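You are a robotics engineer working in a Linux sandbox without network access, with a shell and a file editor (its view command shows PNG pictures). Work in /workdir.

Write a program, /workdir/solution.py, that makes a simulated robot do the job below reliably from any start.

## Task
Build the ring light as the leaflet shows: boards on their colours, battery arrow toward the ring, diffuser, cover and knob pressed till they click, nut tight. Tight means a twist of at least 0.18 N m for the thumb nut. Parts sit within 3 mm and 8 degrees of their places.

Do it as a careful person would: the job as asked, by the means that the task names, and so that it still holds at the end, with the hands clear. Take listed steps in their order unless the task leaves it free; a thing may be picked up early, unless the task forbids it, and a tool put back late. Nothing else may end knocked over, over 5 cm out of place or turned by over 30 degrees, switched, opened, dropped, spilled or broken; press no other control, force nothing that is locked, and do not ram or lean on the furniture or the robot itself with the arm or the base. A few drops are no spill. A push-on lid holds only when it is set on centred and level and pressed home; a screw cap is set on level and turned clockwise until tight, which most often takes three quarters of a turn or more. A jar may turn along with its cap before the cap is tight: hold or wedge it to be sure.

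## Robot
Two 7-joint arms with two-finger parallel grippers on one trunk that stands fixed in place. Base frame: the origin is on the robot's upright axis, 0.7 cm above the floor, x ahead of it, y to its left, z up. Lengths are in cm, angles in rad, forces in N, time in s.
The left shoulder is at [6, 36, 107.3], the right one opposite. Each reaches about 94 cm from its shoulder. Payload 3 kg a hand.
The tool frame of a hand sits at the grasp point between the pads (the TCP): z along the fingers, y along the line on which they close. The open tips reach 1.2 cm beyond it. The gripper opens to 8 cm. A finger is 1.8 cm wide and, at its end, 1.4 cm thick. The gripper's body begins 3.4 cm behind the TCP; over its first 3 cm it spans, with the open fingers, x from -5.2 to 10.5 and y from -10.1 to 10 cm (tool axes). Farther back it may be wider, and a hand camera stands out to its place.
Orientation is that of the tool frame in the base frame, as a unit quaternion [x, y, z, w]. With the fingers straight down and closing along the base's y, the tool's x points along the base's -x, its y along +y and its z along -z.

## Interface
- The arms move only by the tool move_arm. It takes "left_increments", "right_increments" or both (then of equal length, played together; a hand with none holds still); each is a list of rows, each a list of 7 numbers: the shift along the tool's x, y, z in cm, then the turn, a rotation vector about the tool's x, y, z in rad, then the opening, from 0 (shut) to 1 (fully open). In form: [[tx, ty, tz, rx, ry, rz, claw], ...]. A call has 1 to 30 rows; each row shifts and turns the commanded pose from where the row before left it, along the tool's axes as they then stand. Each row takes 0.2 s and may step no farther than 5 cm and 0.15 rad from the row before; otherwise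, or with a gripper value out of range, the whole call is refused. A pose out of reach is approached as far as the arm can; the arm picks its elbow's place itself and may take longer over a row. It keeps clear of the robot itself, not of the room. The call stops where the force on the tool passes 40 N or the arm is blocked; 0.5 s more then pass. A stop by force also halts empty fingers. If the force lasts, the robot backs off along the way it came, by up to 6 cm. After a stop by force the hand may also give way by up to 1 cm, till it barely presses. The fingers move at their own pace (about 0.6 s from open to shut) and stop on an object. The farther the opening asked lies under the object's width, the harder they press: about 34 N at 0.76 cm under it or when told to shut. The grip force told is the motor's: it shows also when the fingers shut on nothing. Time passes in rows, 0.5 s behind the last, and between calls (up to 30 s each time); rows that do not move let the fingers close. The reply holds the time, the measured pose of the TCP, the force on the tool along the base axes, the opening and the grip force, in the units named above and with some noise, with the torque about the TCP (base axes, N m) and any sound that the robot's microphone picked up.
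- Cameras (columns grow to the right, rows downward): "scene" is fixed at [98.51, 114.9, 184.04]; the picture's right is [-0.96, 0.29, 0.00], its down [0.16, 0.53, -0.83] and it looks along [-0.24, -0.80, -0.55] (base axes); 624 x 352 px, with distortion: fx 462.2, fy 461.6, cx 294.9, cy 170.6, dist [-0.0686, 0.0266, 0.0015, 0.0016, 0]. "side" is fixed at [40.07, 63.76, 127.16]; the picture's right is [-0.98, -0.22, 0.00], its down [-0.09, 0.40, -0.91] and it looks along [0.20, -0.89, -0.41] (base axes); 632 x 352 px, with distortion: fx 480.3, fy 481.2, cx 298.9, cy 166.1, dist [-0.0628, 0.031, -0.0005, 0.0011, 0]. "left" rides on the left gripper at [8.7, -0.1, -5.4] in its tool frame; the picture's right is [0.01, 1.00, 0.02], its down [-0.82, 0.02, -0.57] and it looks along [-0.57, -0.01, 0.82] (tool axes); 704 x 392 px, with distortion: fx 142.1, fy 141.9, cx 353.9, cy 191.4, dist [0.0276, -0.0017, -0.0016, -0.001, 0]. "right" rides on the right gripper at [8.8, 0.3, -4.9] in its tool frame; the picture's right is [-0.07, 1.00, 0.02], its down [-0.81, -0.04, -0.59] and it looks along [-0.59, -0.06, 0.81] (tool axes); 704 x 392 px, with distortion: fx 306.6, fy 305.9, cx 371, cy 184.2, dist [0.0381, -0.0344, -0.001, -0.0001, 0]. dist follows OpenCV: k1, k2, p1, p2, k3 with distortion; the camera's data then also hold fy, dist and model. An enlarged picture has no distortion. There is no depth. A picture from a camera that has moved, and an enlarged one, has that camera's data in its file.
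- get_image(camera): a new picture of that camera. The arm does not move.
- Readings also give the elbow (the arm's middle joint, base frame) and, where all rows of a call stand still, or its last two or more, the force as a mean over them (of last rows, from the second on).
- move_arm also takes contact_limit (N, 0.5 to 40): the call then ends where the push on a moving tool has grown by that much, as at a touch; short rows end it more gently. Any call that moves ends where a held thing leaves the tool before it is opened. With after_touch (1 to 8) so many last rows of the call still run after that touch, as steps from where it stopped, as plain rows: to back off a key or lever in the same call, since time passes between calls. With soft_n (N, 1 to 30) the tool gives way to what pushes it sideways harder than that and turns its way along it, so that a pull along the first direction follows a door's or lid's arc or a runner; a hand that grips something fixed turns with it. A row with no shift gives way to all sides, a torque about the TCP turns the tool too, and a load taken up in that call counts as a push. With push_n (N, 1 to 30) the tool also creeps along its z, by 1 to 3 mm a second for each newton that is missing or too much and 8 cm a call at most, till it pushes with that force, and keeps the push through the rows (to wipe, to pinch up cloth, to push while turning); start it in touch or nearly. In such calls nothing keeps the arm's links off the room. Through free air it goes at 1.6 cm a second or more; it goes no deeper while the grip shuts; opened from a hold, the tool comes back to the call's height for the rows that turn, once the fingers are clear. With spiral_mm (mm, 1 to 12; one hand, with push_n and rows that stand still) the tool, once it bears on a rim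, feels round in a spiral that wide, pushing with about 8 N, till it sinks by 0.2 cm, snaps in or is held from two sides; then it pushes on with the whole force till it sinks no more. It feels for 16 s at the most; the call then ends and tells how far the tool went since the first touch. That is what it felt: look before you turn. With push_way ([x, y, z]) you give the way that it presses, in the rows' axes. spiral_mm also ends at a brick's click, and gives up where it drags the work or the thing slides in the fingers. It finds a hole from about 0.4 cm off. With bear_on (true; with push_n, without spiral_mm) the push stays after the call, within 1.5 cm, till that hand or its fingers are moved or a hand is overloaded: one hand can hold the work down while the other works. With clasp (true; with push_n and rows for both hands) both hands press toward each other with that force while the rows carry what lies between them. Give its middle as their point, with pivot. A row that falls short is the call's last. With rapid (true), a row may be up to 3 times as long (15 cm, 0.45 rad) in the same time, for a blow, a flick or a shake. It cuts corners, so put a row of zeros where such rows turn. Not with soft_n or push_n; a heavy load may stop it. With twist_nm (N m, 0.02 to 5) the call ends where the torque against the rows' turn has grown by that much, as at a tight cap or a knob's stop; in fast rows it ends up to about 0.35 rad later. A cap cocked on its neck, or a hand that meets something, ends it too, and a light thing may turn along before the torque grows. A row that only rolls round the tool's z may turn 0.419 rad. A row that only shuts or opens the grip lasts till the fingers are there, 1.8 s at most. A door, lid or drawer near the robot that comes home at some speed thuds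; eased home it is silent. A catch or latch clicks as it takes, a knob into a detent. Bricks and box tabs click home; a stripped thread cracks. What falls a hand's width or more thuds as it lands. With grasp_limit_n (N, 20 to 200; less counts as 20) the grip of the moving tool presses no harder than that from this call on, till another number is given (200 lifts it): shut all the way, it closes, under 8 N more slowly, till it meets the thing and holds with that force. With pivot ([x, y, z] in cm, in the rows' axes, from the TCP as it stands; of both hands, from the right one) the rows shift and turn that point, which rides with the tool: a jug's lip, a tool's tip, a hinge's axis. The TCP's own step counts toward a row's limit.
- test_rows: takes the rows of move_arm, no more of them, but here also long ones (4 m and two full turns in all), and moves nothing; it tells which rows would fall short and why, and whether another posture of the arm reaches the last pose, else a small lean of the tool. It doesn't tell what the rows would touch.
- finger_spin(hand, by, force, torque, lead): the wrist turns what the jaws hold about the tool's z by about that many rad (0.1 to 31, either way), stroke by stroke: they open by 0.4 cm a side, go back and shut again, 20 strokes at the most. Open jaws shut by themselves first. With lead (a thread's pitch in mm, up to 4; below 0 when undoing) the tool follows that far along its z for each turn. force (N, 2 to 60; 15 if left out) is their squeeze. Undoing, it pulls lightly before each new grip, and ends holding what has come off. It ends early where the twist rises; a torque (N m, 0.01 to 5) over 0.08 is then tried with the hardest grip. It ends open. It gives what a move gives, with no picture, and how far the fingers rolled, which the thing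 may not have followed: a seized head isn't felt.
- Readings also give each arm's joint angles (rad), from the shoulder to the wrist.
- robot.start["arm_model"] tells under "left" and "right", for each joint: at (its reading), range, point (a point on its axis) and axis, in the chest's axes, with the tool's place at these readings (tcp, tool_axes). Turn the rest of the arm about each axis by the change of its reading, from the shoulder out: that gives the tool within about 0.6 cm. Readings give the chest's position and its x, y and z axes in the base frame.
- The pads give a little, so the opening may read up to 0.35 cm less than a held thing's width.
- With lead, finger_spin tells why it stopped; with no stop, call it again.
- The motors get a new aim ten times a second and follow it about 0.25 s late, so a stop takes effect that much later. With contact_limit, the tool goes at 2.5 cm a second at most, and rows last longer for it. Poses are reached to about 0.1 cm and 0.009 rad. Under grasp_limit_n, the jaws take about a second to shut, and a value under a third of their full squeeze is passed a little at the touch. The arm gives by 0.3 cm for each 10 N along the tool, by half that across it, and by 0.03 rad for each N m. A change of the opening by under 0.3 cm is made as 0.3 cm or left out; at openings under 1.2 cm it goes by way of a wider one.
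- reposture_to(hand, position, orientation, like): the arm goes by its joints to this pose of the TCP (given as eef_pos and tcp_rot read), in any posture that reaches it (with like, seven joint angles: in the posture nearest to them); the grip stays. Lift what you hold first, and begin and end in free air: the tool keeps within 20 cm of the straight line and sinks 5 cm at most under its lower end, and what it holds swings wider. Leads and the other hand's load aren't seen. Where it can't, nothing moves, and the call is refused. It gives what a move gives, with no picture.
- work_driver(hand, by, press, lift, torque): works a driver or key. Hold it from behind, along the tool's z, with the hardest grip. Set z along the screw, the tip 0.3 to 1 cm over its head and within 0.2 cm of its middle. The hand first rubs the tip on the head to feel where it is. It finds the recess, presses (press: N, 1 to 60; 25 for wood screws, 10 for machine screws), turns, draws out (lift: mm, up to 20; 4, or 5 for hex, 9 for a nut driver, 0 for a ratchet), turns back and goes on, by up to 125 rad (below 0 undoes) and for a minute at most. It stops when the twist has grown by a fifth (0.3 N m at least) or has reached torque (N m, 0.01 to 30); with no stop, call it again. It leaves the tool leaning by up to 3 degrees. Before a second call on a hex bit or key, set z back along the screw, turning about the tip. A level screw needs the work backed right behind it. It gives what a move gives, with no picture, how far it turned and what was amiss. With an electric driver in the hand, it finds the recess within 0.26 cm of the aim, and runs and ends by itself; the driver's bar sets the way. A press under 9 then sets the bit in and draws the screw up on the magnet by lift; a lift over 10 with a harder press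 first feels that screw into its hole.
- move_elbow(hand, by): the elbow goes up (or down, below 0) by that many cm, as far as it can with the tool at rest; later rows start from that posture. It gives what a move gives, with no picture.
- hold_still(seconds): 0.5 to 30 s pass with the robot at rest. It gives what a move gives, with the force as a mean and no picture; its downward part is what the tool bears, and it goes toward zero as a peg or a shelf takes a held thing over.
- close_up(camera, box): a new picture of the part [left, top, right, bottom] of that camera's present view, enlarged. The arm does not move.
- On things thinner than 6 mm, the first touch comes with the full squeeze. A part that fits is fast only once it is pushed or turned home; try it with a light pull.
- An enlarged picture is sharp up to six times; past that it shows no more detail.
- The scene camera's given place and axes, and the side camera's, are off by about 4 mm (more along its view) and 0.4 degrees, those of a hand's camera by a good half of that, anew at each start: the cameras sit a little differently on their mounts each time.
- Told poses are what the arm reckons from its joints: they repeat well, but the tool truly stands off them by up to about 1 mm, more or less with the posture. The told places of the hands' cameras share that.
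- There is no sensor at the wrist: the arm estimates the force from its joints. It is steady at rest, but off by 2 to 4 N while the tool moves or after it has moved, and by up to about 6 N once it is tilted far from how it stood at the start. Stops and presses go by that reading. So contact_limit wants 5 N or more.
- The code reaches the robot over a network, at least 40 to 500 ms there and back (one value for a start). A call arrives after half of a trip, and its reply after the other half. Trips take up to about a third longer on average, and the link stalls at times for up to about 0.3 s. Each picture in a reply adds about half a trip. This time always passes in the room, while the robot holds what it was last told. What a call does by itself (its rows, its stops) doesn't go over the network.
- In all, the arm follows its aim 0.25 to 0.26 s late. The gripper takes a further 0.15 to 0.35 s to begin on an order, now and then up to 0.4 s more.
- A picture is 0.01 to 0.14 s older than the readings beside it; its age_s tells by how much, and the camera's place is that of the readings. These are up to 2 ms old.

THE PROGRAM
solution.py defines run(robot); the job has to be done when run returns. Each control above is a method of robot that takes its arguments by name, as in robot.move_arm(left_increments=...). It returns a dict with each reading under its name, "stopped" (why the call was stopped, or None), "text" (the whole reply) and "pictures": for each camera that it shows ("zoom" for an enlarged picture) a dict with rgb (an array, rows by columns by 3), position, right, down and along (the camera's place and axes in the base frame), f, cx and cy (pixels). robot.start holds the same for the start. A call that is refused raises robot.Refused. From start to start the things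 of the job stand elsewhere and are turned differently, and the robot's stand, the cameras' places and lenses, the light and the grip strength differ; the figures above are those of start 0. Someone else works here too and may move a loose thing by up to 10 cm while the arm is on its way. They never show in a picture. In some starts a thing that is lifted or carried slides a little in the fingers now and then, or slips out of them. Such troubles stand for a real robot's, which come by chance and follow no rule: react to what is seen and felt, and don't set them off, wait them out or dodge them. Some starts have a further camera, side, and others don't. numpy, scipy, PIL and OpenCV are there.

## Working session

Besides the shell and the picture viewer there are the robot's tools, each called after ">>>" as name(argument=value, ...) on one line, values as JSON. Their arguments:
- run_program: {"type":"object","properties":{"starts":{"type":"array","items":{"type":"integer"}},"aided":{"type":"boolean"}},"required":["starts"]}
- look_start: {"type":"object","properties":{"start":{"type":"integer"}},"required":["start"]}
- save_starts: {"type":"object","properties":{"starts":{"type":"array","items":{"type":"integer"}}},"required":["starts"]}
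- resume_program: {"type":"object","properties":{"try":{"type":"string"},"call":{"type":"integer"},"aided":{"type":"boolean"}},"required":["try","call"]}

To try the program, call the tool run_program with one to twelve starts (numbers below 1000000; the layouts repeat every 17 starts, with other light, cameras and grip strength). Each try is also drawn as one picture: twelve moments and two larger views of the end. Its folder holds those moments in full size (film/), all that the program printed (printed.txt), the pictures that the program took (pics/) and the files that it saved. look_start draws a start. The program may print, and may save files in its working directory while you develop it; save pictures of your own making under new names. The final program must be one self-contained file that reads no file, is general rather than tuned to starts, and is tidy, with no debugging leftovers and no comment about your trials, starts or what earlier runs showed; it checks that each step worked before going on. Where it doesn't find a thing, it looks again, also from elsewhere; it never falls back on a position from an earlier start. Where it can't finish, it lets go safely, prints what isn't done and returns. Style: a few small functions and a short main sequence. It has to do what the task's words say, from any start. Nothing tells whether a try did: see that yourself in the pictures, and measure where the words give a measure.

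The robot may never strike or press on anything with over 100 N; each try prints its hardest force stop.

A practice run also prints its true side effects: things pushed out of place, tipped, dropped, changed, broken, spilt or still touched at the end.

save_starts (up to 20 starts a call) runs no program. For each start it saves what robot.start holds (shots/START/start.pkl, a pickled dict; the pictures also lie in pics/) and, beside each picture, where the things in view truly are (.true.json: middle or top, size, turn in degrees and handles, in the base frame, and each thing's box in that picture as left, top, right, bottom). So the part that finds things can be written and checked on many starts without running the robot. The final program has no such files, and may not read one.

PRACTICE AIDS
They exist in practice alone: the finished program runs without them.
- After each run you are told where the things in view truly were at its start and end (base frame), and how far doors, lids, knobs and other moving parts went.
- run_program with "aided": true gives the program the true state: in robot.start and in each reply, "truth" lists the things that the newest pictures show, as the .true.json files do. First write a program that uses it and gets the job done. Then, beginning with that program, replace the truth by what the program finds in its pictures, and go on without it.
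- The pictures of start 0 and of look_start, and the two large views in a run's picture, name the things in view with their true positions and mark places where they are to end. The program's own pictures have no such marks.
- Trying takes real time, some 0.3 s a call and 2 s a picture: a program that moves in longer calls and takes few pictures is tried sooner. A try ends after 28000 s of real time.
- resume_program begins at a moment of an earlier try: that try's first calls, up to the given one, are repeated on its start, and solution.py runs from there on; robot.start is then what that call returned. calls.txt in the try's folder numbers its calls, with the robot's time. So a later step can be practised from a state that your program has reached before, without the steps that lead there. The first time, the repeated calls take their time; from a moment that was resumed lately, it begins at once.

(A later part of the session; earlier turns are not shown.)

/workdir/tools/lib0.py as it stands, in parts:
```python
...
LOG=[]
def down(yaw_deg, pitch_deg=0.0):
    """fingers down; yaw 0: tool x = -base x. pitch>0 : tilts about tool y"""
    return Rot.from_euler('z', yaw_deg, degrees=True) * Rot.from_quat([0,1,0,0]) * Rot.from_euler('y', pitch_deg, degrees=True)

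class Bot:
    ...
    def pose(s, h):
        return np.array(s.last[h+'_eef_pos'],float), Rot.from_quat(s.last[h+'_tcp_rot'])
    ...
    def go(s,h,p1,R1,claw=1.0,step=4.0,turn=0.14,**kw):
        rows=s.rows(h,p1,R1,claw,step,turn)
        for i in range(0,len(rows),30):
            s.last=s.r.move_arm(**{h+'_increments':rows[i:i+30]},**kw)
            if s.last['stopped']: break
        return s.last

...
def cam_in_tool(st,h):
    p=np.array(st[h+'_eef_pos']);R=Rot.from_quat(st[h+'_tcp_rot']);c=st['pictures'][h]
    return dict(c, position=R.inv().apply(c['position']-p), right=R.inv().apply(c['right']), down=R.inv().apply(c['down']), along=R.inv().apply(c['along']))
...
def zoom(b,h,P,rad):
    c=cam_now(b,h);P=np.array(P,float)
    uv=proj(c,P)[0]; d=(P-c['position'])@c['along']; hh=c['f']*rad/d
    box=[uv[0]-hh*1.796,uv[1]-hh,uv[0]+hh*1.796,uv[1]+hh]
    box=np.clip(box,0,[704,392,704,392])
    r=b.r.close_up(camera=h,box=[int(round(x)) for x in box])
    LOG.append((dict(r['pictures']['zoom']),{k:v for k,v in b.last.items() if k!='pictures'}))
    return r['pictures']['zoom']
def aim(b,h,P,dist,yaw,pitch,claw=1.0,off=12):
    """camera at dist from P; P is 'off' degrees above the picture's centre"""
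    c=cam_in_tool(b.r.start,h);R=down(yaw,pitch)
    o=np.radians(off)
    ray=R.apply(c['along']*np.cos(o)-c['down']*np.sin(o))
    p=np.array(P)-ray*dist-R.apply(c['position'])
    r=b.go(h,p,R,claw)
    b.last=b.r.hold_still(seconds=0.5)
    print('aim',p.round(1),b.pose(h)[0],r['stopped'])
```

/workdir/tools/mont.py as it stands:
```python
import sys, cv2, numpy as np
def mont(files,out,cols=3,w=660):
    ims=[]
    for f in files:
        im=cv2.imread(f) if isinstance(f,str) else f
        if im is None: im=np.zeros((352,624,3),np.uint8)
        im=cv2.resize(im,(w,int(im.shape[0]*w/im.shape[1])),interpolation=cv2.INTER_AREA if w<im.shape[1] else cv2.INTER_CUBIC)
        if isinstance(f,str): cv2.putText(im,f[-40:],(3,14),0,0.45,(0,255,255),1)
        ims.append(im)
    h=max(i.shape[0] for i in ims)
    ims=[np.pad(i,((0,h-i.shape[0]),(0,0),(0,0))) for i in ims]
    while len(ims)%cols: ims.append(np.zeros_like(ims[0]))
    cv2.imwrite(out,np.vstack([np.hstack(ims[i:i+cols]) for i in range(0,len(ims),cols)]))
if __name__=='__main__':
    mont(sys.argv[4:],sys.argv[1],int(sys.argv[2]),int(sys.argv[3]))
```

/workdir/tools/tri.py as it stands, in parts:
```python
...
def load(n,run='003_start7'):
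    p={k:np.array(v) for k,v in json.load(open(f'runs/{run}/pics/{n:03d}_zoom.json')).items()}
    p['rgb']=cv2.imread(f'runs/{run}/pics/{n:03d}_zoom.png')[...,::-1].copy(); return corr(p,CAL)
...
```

View /workdir/out/a.png

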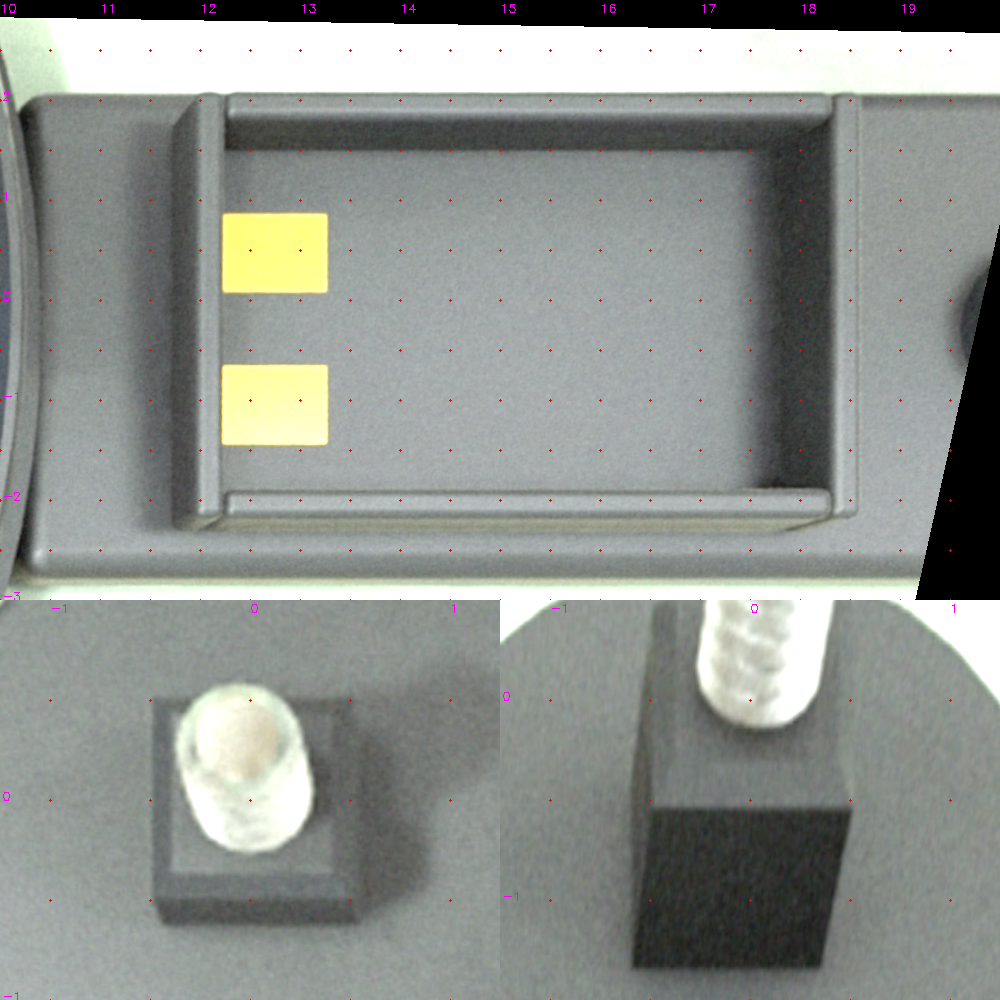

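```bash
cd /workdir
cat tools/lib0.py > solution.py; cat >> solution.py <<'E'

def run(robot):
    b=Bot(robot)
    T={t['name']:t for t in robot.start['truth']}
    H=T['ring light housing']; a=np.radians(H['yaw']); u=np.array([np.cos(a),np.sin(a),0]); v=np.array([-u[1],u[0],0])
    C=np.array(H['centre'])-u*(H['size'][0]-H['size'][1])/2; C[2]=H['foot_top_z'][0]+1
    h='right'; tags=[]
    b.go('left',[38,38,110],down(0))
    c=cam_in_tool(robot.start,h)
    AZ=(-14,12,35)
    for az in AZ:
        p=np.array([6+58*np.cos(np.radians(az)),-36+58*np.sin(np.radians(az)),108])
        r=b.go(h,p,down(az,15)); b.last=robot.hold_still(seconds=.5)
        if r['stopped'] or np.linalg.norm(b.pose(h)[0]-p)>.4: print('station',az,r['stopped'],b.pose(h)[0]-p)
        box=np.clip([c['cx']-c['f']*1.0,c['cy']-c['f']*.62,c['cx']+c['f']*1.0,c['cy']+c['f']*.48],0,[704,392,704,392])
        LOG.append((dict(robot.close_up(camera=h,box=[int(x) for x in box])['pictures']['zoom']),{k:v for k,v in b.last.items() if k!='pictures'})); tags.append(('wide',az))
        zoom(b,h,C+u*6,13); tags.append(('cal',az))
        for t in robot.start['truth']:
            if 'size' not in t or t is H or t['name'] in('green backdrop board','ring light leaflet'): continue
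            ta=np.degrees(np.arctan2(t['centre'][1]+36,t['centre'][0]-6))
            if min(AZ,key=lambda x:abs(x-ta))==az:
                zoom(b,h,t['centre'],max(max(t['size'][:2])/2+2,390/12*42/c['f'])); tags.append(('part',t))
    for yaw,pitch,d,side in ((-80,12,27,0),(0,0,26,14),(0,0,26,-14),(90,12,27,8),(180,42,29,0)):
        aim(b,h,C+down(yaw).apply([0,side,0]),d,yaw,pitch,off=8); zoom(b,h,C,12.5); tags.append(('cal',(yaw,side)))
    b.go(h,[64,C[1]-7,108],down(0,-30)); b.last=robot.hold_still(seconds=.5)
    zoom(b,h,[C[0]+23,C[1]-7,C[2]+11],17); tags.append(('leaflet',0))
    pickle.dump((LOG,tags,{k:v for k,v in robot.start.items()}),open('log.pkl','wb'))
E
sed -i "s/    print('aim',p.round(1),b.pose(h)\[0\],r\['stopped'\])/    if r['stopped'] or np.linalg.norm(b.pose(h)[0]-p)>.4: print('aim',p.round(1),b.pose(h)[0],r['stopped'])/" solution.py
```

```text
(no output)
```

>>> run_program(starts=[0,1,2,3,4,5,6,8,9,10], aided=true)

```text
start 0: the program ran to its end; ended at 49 s after 41 calls; force stops 0; side effects: none; picture: runs/005_start0/film.png
truly, at the start (base frame, cm): ring light housing middle [70.3, -29.4, 76.4], turned -95.0 degrees; yellow light board middle [62.2, -57.7, 75.6], turned 82.0 degrees; blue light board middle [55.7, -55.7, 75.6], turned -120.0 degrees; yellow light board middle [79.7, -57.5, 75.6], turned 80.0 degrees; blue light board middle [69.2, -57.7, 75.6], turned 67.0 degrees; battery pack middle [54.9, -41.7, 75.8], turned 121.0 degrees; phone cradle middle [57.0, -11.2, 76.8], turned -169.0 degrees; battery cover middle [80.0, -40.5, 76.0], turned 85.0 degrees; diffuser ring middle [72.5, 0.8, 75.8], turned 27.0 degrees; thumb nut middle [54.7, -30.6, 75.5], turned -134.0 degrees; dimmer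 knob middle [77.7, -49.0, 75.5], turned -40.0 degrees; pair of orange shorts middle [73.1, 37.9, 93.6], its own corners (two of the hem, then the upper outer ends) [[69.0, 39.4, 90.4], [68.2, 27.5, 90.5], [78.9, 25.4, 90.8], [82.9, 39.2, 90.6]], the middle of its top edge [74.5, 30.0, 90.5], 18% lying open; green backdrop board middle [78.3, -27.6, 74.2], turned -95.0 degrees
truly, at the end (base frame, cm): ring light housing middle [70.3, -29.4, 76.4], turned -95.0 degrees; yellow light board middle [62.2, -57.7, 75.6], turned 82.0 degrees; blue light board middle [55.7, -55.7, 75.6], turned -120.0 degrees; yellow light board middle [79.7, -57.5, 75.6], turned 80.0 degrees; blue light board middle [69.2, -57.7, 75.6], turned 67.0 degrees; battery pack middle [54.9, -41.7, 75.8], turned 121.0 degrees; phone cradle middle [57.0, -11.2, 76.8], turned -169.0 degrees; battery cover middle [80.0, -40.5, 76.0], turned 85.0 degrees; diffuser ring middle [72.5, 0.8, 75.8], turned 27.0 degrees; thumb nut middle [54.7, -30.6, 75.5], turned -134.0 degrees; dimmer knob middle [77.7, -49.0, 75.5], turned -40.0 degrees; green backdrop board middle [78.3, -27.6, 74.2], turned -95.0 degrees; pair of orange shorts middle [73.1, 37.9, 93.6], its own corners (two of the hem, then the upper outer ends) [[69.0, 39.4, 90.4], [68.2, 27.5, 90.5], [78.9, 25.4, 90.8], [82.9, 39.2, 90.6]], the middle of its top edge [74.5, 30.0, 90.5], 18% lying open; ring light leaflet middle [94.7, -29.1, 87.7], turned -95.0 degrees

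start 1: the program ran to its end; ended at 43 s after 41 calls; force stops 0; side effects: none; picture: runs/005_start1/film.png
truly, at the start (base frame, cm): ring light housing middle [73.9, -18.3, 76.6], turned -81.0 degrees; yellow light board middle [88.2, -46.5, 75.8], turned 59.0 degrees; blue light board middle [64.3, -50.4, 75.8], turned 98.0 degrees; yellow light board middle [80.9, -49.1, 75.8], turned 85.0 degrees; blue light board middle [72.6, -50.1, 75.8], turned 96.0 degrees; battery pack middle [64.4, -36.4, 76.0], turned 4.0 degrees; phone cradle middle [59.7, -1.2, 77.0], turned -42.0 degrees; battery cover middle [85.3, -29.6, 76.2], turned 77.0 degrees; diffuser ring middle [70.6, 15.7, 76.0], turned 95.0 degrees; thumb nut middle [59.1, -23.2, 75.7], turned -12.0 degrees; dimmer knob middle [89.7, -34.5, 75.7], turned -24.0 degrees
truly, at the end (base frame, cm): ring light housing middle [73.9, -18.3, 76.6], turned -81.0 degrees; yellow light board middle [88.2, -46.5, 75.8], turned 59.0 degrees; blue light board middle [64.3, -50.4, 75.8], turned 98.0 degrees; yellow light board middle [80.9, -49.1, 75.8], turned 85.0 degrees; blue light board middle [72.6, -50.1, 75.8], turned 96.0 degrees; battery pack middle [64.4, -36.4, 76.0], turned 4.0 degrees; phone cradle middle [59.7, -1.2, 77.0], turned -42.0 degrees; battery cover middle [85.3, -29.6, 76.2], turned 77.0 degrees; diffuser ring middle [70.6, 15.7, 76.0], turned 95.0 degrees; thumb nut middle [59.1, -23.2, 75.7], turned -12.0 degrees; dimmer knob middle [89.7, -34.5, 75.7], turned -24.0 degrees; pair of orange shorts middle [65.3, 49.0, 93.9], its own corners (two of the hem, then the upper outer ends) [[61.0, 49.7, 90.7], [62.5, 37.8, 90.7], [73.4, 37.8, 91.0], [74.7, 52.0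, 90.8]], the middle of its top edge [68.1, 41.5, 90.7], 18% lying open; green backdrop board middle [82.5, -14.4, 74.5], turned -85.0 degrees; ring light leaflet middle [98.9, -12.9, 87.2], turned -85.0 degrees

start 2: the program ran to its end; ended at 43 s after 41 calls; force stops 0; side effects: none; picture: runs/005_start2/film.png
truly, at the start (base frame, cm): ring light housing middle [72.5, -24.4, 76.4], turned -100.0 degrees; yellow light board middle [67.4, -51.8, 75.5], turned -113.0 degrees; blue light board middle [58.5, -51.1, 75.5], turned 81.0 degrees; yellow light board middle [73.6, -53.3, 75.5], turned 73.0 degrees; blue light board middle [82.3, -53.0, 75.5], turned 113.0 degrees; battery pack middle [59.7, -39.1, 75.7], turned -80.0 degrees; phone cradle middle [61.9, -4.1, 76.8], turned -149.0 degrees; battery cover middle [83.2, -35.3, 76.0], turned 84.0 degrees; diffuser ring middle [76.6, 7.1, 75.8], turned 16.0 degrees; thumb nut middle [60.7, -27.2, 75.4], turned 35.0 degrees; dimmer knob middle [81.3, -43.0, 75.5], turned 87.0 degrees; pair of orange shorts middle [74.0, 39.7, 93.6], its own corners (two of the hem, then the upper outer ends) [[70.0, 41.1, 90.4], [69.4, 29.1, 90.4], [80.2, 27.3, 90.7], [83.8, 41.1, 90.5]], the middle of its top edge [75.6, 31.8, 90.4], 18% lying open
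truly, at the end (base frame, cm): ring light housing middle [72.5, -24.4, 76.4], turned -100.0 degrees; yellow light board middle [67.4, -51.8, 75.5], turned -113.0 degrees; blue light board middle [58.5, -51.1, 75.5], turned 81.0 degrees; yellow light board middle [73.6, -53.3, 75.5], turned 73.0 degrees; blue light board middle [82.3, -53.0, 75.5], turned 113.0 degrees; battery pack middle [59.7, -39.1, 75.7], turned -80.0 degrees; phone cradle middle [61.9, -4.1, 76.8], turned -149.0 degrees; battery cover middle [83.2, -35.3, 76.0], turned 84.0 degrees; diffuser ring middle [76.6, 7.1, 75.8], turned 16.0 degrees; thumb nut middle [60.7, -27.2, 75.4], turned 35.0 degrees; dimmer knob middle [81.3, -43.0, 75.5], turned 87.0 degrees; green backdrop board middle [81.3, -22.5, 74.2], turned -95.0 degrees; ring light leaflet middle [97.5, -23.8, 87.8], turned -95.0 degrees; pair of orange shorts middle [74.0, 39.7, 93.6], its own corners (two of the hem, then the upper outer ends) [[70.0, 41.1, 90.4], [69.4, 29.1, 90.4], [80.2, 27.3, 90.7], [83.8, 41.1, 90.5]], the middle of its top edge [75.6, 31.8, 90.4], 18% lying open

start 3: the program ran to its end; ended at 46 s after 41 calls; force stops 0; side effects: none; picture: runs/005_start3/film.png
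truly, at the start (base frame, cm): ring light housing middle [71.3, -28.2, 76.2], turned -93.0 degrees; yellow light board middle [64.3, -57.2, 75.4], turned 92.0 degrees; blue light board middle [55.9, -54.7, 75.4], turned 107.0 degrees; yellow light board middle [82.5, -57.0, 75.4], turned -80.0 degrees; blue light board middle [71.4, -55.3, 75.4], turned 97.0 degrees; battery pack middle [57.2, -41.6, 75.6], turned 97.0 degrees; phone cradle middle [57.8, -8.6, 76.6], turned -149.0 degrees; battery cover middle [81.5, -38.7, 75.8], turned 87.0 degrees; diffuser ring middle [74.6, 4.1, 75.7], turned -64.0 degrees; thumb nut middle [55.9, -33.2, 75.3], turned -71.0 degrees; dimmer knob middle [82.7, -45.5, 75.3], turned -89.0 degrees; pair of orange shorts middle [71.7, 38.2, 93.4], its own corners (two of the hem, then the upper outer ends) [[67.6, 39.5, 90.2], [67.2, 27.6, 90.3], [78.0, 25.9, 90.6], [81.5, 39.8, 90.4]], the middle of its top edge [73.4, 30.4, 90.3], 18% lying open
truly, at the end (base frame, cm): ring light housing middle [71.3, -28.2, 76.2], turned -93.0 degrees; yellow light board middle [64.3, -57.2, 75.4], turned 92.0 degrees; blue light board middle [55.9, -54.7, 75.4], turned 107.0 degrees; yellow light board middle [82.5, -57.0, 75.4], turned -80.0 degrees; blue light board middle [71.4, -55.3, 75.4], turned 97.0 degrees; battery pack middle [57.2, -41.6, 75.6], turned 97.0 degrees; phone cradle middle [57.8, -8.6, 76.6], turned -149.0 degrees; battery cover middle [81.5, -38.7, 75.8], turned 87.0 degrees; diffuser ring middle [74.6, 4.1, 75.7], turned -64.0 degrees; thumb nut middle [55.9, -33.2, 75.3], turned -71.0 degrees; dimmer knob middle [82.7, -45.5, 75.3], turned -89.0 degrees; green backdrop board middle [79.2, -26.0, 74.0], turned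 -93.0 degrees; pair of orange shorts middle [71.7, 38.2, 93.4], its own corners (two of the hem, then the upper outer ends) [[67.6, 39.5, 90.2], [67.2, 27.6, 90.3], [78.0, 25.9, 90.6], [81.5, 39.8, 90.4]], the middle of its top edge [73.4, 30.4, 90.3], 18% lying open; ring light leaflet middle [95.7, -26.9, 87.4], turned -93.0 degrees

start 4: the program ran to its end; ended at 40 s after 41 calls; force stops 0; side effects: none; picture: runs/005_start4/film.png
truly, at the start (base frame, cm): ring light housing middle [72.1, -26.2, 76.3], turned -85.0 degrees; yellow light board middle [65.6, -56.7, 75.6], turned 118.0 degrees; blue light board middle [58.3, -56.8, 75.6], turned -37.0 degrees; yellow light board middle [72.9, -57.0, 75.6], turned 92.0 degrees; blue light board middle [82.1, -57.3, 75.6], turned 79.0 degrees; battery pack middle [60.4, -42.8, 75.8], turned -153.0 degrees; phone cradle middle [60.1, -10.1, 76.7], turned 179.0 degrees; battery cover middle [81.9, -39.6, 76.0], turned 69.0 degrees; diffuser ring middle [74.1, 4.7, 75.8], turned -10.0 degrees; thumb nut middle [59.8, -32.6, 75.5], turned 180.0 degrees; dimmer knob middle [82.0, -47.2, 75.5], turned -103.0 degrees
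truly, at the end (base frame, cm): ring light housing middle [72.1, -26.2, 76.3], turned -85.0 degrees; yellow light board middle [65.6, -56.7, 75.6], turned 118.0 degrees; blue light board middle [58.3, -56.8, 75.6], turned -37.0 degrees; yellow light board middle [72.9, -57.0, 75.6], turned 92.0 degrees; blue light board middle [82.1, -57.3, 75.6], turned 79.0 degrees; battery pack middle [60.4, -42.8, 75.8], turned -153.0 degrees; phone cradle middle [60.1, -10.1, 76.7], turned 179.0 degrees; battery cover middle [81.9, -39.6, 76.0], turned 69.0 degrees; diffuser ring middle [74.1, 4.7, 75.8], turned -10.0 degrees; thumb nut middle [59.8, -32.6, 75.5], turned 180.0 degrees; dimmer knob middle [82.0, -47.2, 75.5], turned -103.0 degrees; green backdrop board middle [81.3, -24.9, 74.3], turned -92.0 degrees; pair of orange shorts middle [72.6, 40.2, 93.7], its own corners (two of the hem, then the upper outer ends) [[68.5, 41.4, 90.5], [68.4, 29.5, 90.5], [79.1, 28.0, 90.8], [82.4, 42.0, 90.6]], the middle of its top edge [74.4, 32.4, 90.5], 18% lying open; ring light leaflet middle [98.1, -25.6, 87.5], turned -92.0 degrees

start 5: the program ran to its end; ended at 61 s after 41 calls; force stops 0; side effects: none; picture: runs/005_start5/film.png
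truly, at the start (base frame, cm): ring light housing middle [70.4, -27.7, 76.4], turned -91.0 degrees; yellow light board middle [64.7, -56.7, 75.7], turned -85.0 degrees; blue light board middle [54.4, -55.4, 75.7], turned 76.0 degrees; yellow light board middle [71.9, -55.5, 75.7], turned -80.0 degrees; blue light board middle [79.4, -55.8, 75.7], turned -54.0 degrees; battery pack middle [59.3, -39.1, 75.8], turned -132.0 degrees; phone cradle middle [60.0, -5.2, 76.7], turned -153.0 degrees; battery cover middle [80.9, -38.2, 76.0], turned 86.0 degrees; diffuser ring middle [72.9, 7.2, 75.9], turned -100.0 degrees; thumb nut middle [56.8, -28.6, 75.6], turned -74.0 degrees; dimmer knob middle [81.3, -45.7, 75.6], turned 72.0 degrees; pair of orange shorts middle [72.3, 40.0, 93.8], its own corners (two of the hem, then the upper outer ends) [[68.2, 41.3, 90.6], [67.9, 29.3, 90.6], [78.6, 27.7, 90.9], [82.0, 41.6, 90.7]], the middle of its top edge [74.0, 32.2, 90.6], 18% lying open
truly, at the end (base frame, cm): ring light housing middle [70.4, -27.7, 76.4], turned -91.0 degrees; yellow light board middle [64.7, -56.7, 75.7], turned -85.0 degrees; blue light board middle [54.4, -55.4, 75.7], turned 76.0 degrees; yellow light board middle [71.9, -55.5, 75.7], turned -80.0 degrees; blue light board middle [79.4, -55.8, 75.7], turned -54.0 degrees; battery pack middle [59.3, -39.1, 75.8], turned -132.0 degrees; phone cradle middle [60.0, -5.2, 76.7], turned -153.0 degrees; battery cover middle [80.9, -38.2, 76.0], turned 86.0 degrees; diffuser ring middle [72.9, 7.2, 75.9], turned -100.0 degrees; thumb nut middle [56.8, -28.6, 75.6], turned -74.0 degrees; dimmer knob middle [81.3, -45.7, 75.6], turned 72.0 degrees; green backdrop board middle [79.1, -24.6, 74.4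], turned -94.0 degrees; pair of orange shorts middle [72.3, 40.0, 93.8], its own corners (two of the hem, then the upper outer ends) [[68.2, 41.3, 90.6], [67.9, 29.3, 90.6], [78.6, 27.7, 90.9], [82.0, 41.6, 90.7]], the middle of its top edge [74.0, 32.2, 90.6], 18% lying open; ring light leaflet middle [94.7, -25.7, 87.8], turned -94.0 degrees

start 6: the program ran to its end; ended at 41 s after 41 calls; force stops 0; side effects: none; picture: runs/005_start6/film.png
truly, at the start (base frame, cm): ring light housing middle [76.5, -15.4, 77.9], turned -97.0 degrees; yellow light board middle [88.7, -46.8, 77.1], turned 126.0 degrees; blue light board middle [73.3, -48.0, 77.1], turned -97.0 degrees; yellow light board middle [79.8, -46.5, 77.1], turned 92.0 degrees; blue light board middle [63.8, -48.5, 77.1], turned 61.0 degrees; battery pack middle [66.7, -29.5, 77.3], turned -19.0 degrees; phone cradle middle [61.5, 3.1, 78.2], turned -31.0 degrees; battery cover middle [84.3, -27.1, 77.5], turned 73.0 degrees; diffuser ring middle [75.0, 14.6, 77.3], turned 75.0 degrees; thumb nut middle [64.9, -21.8, 77.0], turned -86.0 degrees; dimmer knob middle [86.6, -34.3, 77.1], turned 121.0 degrees; pair of orange shorts middle [66.9, 48.4, 95.2], its own corners (two of the hem, then the upper outer ends) [[62.6, 49.1, 92.0], [64.0, 37.2, 92.0], [74.9, 37.0, 92.3], [76.4, 51.3, 92.1]], the middle of its top edge [69.7, 40.8, 92.0], 18% lying open
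truly, at the end (base frame, cm): ring light housing middle [76.5, -15.4, 77.9], turned -97.0 degrees; yellow light board middle [88.7, -46.8, 77.1], turned 126.0 degrees; blue light board middle [73.3, -48.0, 77.1], turned -97.0 degrees; yellow light board middle [79.8, -46.5, 77.1], turned 92.0 degrees; blue light board middle [63.8, -48.5, 77.1], turned 61.0 degrees; battery pack middle [66.7, -29.5, 77.3], turned -19.0 degrees; phone cradle middle [61.5, 3.1, 78.2], turned -31.0 degrees; battery cover middle [84.3, -27.1, 77.5], turned 73.0 degrees; diffuser ring middle [75.0, 14.6, 77.3], turned 75.0 degrees; thumb nut middle [64.9, -21.8, 77.0], turned -86.0 degrees; dimmer knob middle [86.6, -34.3, 77.1], turned 121.0 degrees; pair of orange shorts middle [66.9, 48.4, 95.2], its own corners (two of the hem, then the upper outer ends) [[62.6, 49.1, 92.0], [64.0, 37.2, 92.0], [74.9, 37.0, 92.3], [76.4, 51.3, 92.1]], the middle of its top edge [69.7, 40.8, 92.0], 18% lying open; green backdrop board middle [83.6, -13.9, 75.8], turned -88.0 degrees; ring light leaflet middle [99.1, -13.2, 89.1], turned -88.0 degrees

start 8: the program ran to its end; ended at 49 s after 41 calls; force stops 0; side effects: none; picture: runs/005_start8/film.png
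truly, at the start (base frame, cm): ring light housing middle [74.7, -20.7, 77.6], turned -73.0 degrees; yellow light board middle [63.8, -53.3, 76.8], turned 120.0 degrees; blue light board middle [89.3, -50.1, 76.8], turned 111.0 degrees; yellow light board middle [78.9, -50.9, 76.8], turned 116.0 degrees; blue light board middle [72.9, -51.4, 76.8], turned -89.0 degrees; battery pack middle [64.7, -35.1, 77.0], turned 178.0 degrees; phone cradle middle [61.2, -4.8, 77.9], turned 118.0 degrees; battery cover middle [85.6, -33.4, 77.2], turned 92.0 degrees; diffuser ring middle [75.0, 7.3, 77.1], turned 57.0 degrees; thumb nut middle [63.3, -27.9, 76.8], turned 44.0 degrees; dimmer knob middle [85.6, -39.0, 76.8], turned 58.0 degrees
truly, at the end (base frame, cm): ring light housing middle [74.7, -20.7, 77.6], turned -73.0 degrees; yellow light board middle [63.8, -53.3, 76.8], turned 120.0 degrees; blue light board middle [89.3, -50.1, 76.8], turned 111.0 degrees; yellow light board middle [78.9, -50.9, 76.8], turned 116.0 degrees; blue light board middle [72.9, -51.4, 76.8], turned -89.0 degrees; battery pack middle [64.7, -35.1, 77.0], turned 178.0 degrees; phone cradle middle [61.2, -4.8, 77.9], turned 118.0 degrees; battery cover middle [85.6, -33.4, 77.2], turned 92.0 degrees; diffuser ring middle [75.0, 7.3, 77.1], turned 57.0 degrees; thumb nut middle [63.3, -27.9, 76.8], turned 44.0 degrees; dimmer knob middle [85.6, -39.0, 76.8], turned 58.0 degrees; pair of orange shorts middle [68.1, 45.4, 95.0], its own corners (two of the hem, then the upper outer ends) [[63.8, 46.2, 91.8], [64.8, 34.3, 91.9], [75.7, 33.9, 92.2], [77.6, 48.1, 92.0]], the middle of its top edge [70.6, 37.8, 91.9], 18% lying open; green backdrop board middle [82.9, -18.6, 75.6], turned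 -87.0 degrees; ring light leaflet middle [98.6, -17.8, 89.0], turned -87.0 degrees

start 9: the program ran to its end; ended at 45 s after 41 calls; force stops 0; side effects: none; picture: runs/005_start9/film.png
truly, at the start (base frame, cm): ring light housing middle [73.0, -17.3, 77.5], turned -82.0 degrees; yellow light board middle [85.2, -45.1, 76.7], turned 95.0 degrees; blue light board middle [61.6, -44.1, 76.7], turned 82.0 degrees; yellow light board middle [78.3, -44.6, 76.7], turned -110.0 degrees; blue light board middle [69.5, -48.4, 76.7], turned 65.0 degrees; battery pack middle [62.9, -29.0, 76.9], turned 158.0 degrees; phone cradle middle [59.9, -0.6, 77.8], turned -98.0 degrees; battery cover middle [84.3, -25.5, 77.1], turned -103.0 degrees; diffuser ring middle [75.1, 11.6, 76.9], turned 123.0 degrees; thumb nut middle [60.5, -20.9, 76.6], turned -61.0 degrees; dimmer knob middle [84.4, -35.5, 76.6], turned 25.0 degrees
truly, at the end (base frame, cm): ring light housing middle [73.0, -17.3, 77.5], turned -82.0 degrees; yellow light board middle [85.2, -45.1, 76.7], turned 95.0 degrees; blue light board middle [61.6, -44.1, 76.7], turned 82.0 degrees; yellow light board middle [78.3, -44.6, 76.7], turned -110.0 degrees; blue light board middle [69.5, -48.4, 76.7], turned 65.0 degrees; battery pack middle [62.9, -29.0, 76.9], turned 158.0 degrees; phone cradle middle [59.9, -0.6, 77.8], turned -98.0 degrees; battery cover middle [84.3, -25.5, 77.1], turned -103.0 degrees; diffuser ring middle [75.1, 11.6, 76.9], turned 123.0 degrees; thumb nut middle [60.5, -20.9, 76.6], turned -61.0 degrees; dimmer knob middle [84.4, -35.5, 76.6], turned 25.0 degrees; pair of orange shorts middle [66.2, 49.3, 94.9], its own corners (two of the hem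, then the upper outer ends) [[61.9, 50.1, 91.7], [63.1, 38.2, 91.7], [73.9, 37.8, 92.0], [75.7, 52.1, 91.8]], the middle of its top edge [68.8, 41.7, 91.7], 18% lying open; green backdrop board middle [81.8, -14.3, 75.4], turned -87.0 degrees; ring light leaflet middle [98.5, -13.4, 88.9], turned -87.0 degrees

start 10: the program ran to its end; ended at 44 s after 41 calls; force stops 0; side effects: none; picture: runs/005_start10/film.png
truly, at the start (base frame, cm): ring light housing middle [74.6, -14.7, 77.9], turned -76.0 degrees; yellow light board middle [62.6, -44.3, 77.1], turned 86.0 degrees; blue light board middle [72.6, -43.6, 77.1], turned -78.0 degrees; yellow light board middle [88.2, -40.9, 77.1], turned 118.0 degrees; blue light board middle [81.6, -42.7, 77.1], turned -43.0 degrees; battery pack middle [66.8, -27.8, 77.3], turned 51.0 degrees; phone cradle middle [58.9, 0.7, 78.2], turned -160.0 degrees; battery cover middle [85.8, -23.7, 77.5], turned 86.0 degrees; diffuser ring middle [72.6, 15.2, 77.4], turned -35.0 degrees; thumb nut middle [63.1, -19.0, 77.0], turned -106.0 degrees; dimmer knob middle [86.7, -31.5, 77.1], turned 59.0 degrees; pair of orange shorts middle [62.6, 52.7, 95.3], its own corners (two of the hem, then the upper outer ends) [[58.3, 53.2, 92.1], [60.3, 41.4, 92.1], [71.1, 41.8, 92.4], [71.9, 56.1, 92.2]], the middle of its top edge [65.7, 45.3, 92.1], 18% lying open
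truly, at the end (base frame, cm): ring light housing middle [74.6, -14.7, 77.9], turned -76.0 degrees; yellow light board middle [62.6, -44.3, 77.1], turned 86.0 degrees; blue light board middle [72.6, -43.6, 77.1], turned -78.0 degrees; yellow light board middle [88.2, -40.9, 77.1], turned 118.0 degrees; blue light board middle [81.6, -42.7, 77.1], turned -43.0 degrees; battery pack middle [66.8, -27.8, 77.3], turned 51.0 degrees; phone cradle middle [58.9, 0.7, 78.2], turned -160.0 degrees; battery cover middle [85.8, -23.7, 77.5], turned 86.0 degrees; diffuser ring middle [72.6, 15.2, 77.4], turned -35.0 degrees; thumb nut middle [63.1, -19.0, 77.0], turned -106.0 degrees; dimmer knob middle [86.7, -31.5, 77.1], turned 59.0 degrees; pair of orange shorts middle [62.6, 52.7, 95.3], its own corners (two of the hem, then the upper outer ends) [[58.3, 53.2, 92.1], [60.3, 41.4, 92.1], [71.1, 41.8, 92.4], [71.9, 56.1, 92.2]], the middle of its top edge [65.7, 45.3, 92.1], 18% lying open; green backdrop board middle [82.5, -9.9, 75.9], turned -82.0 degrees; ring light leaflet middle [99.0, -7.7, 89.2], turned -82.0 degrees
```

```bash
cd /workdir; cat runs/005_*/printed.txt; cat > tools/v1.py <<'E'
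import sys; sys.path.insert(0,'tools')
import pickle,glob,numpy as np
from mont import mont
L=[];Wd=[]
for s in (0,1,2,3,4,5,6,8,9,10):
    LOG,tags,st=pickle.load(open(f'runs/005_start{s}/log.pkl','rb'))
    L.append(LOG[-1][0]['rgb'][::-1,::-1,::-1][:,90:614].copy())
    if s in (0,1,3,4,5,8): Wd+=[l[0]['rgb'][...,::-1].copy() for l,t in zip(LOG,tags) if t[0]=='wide']
mont(L,'out/a.png',4,480); mont(Wd,'out/b.png',3,520)
E
python3 tools/v1.py
```

```text
(no output)
```

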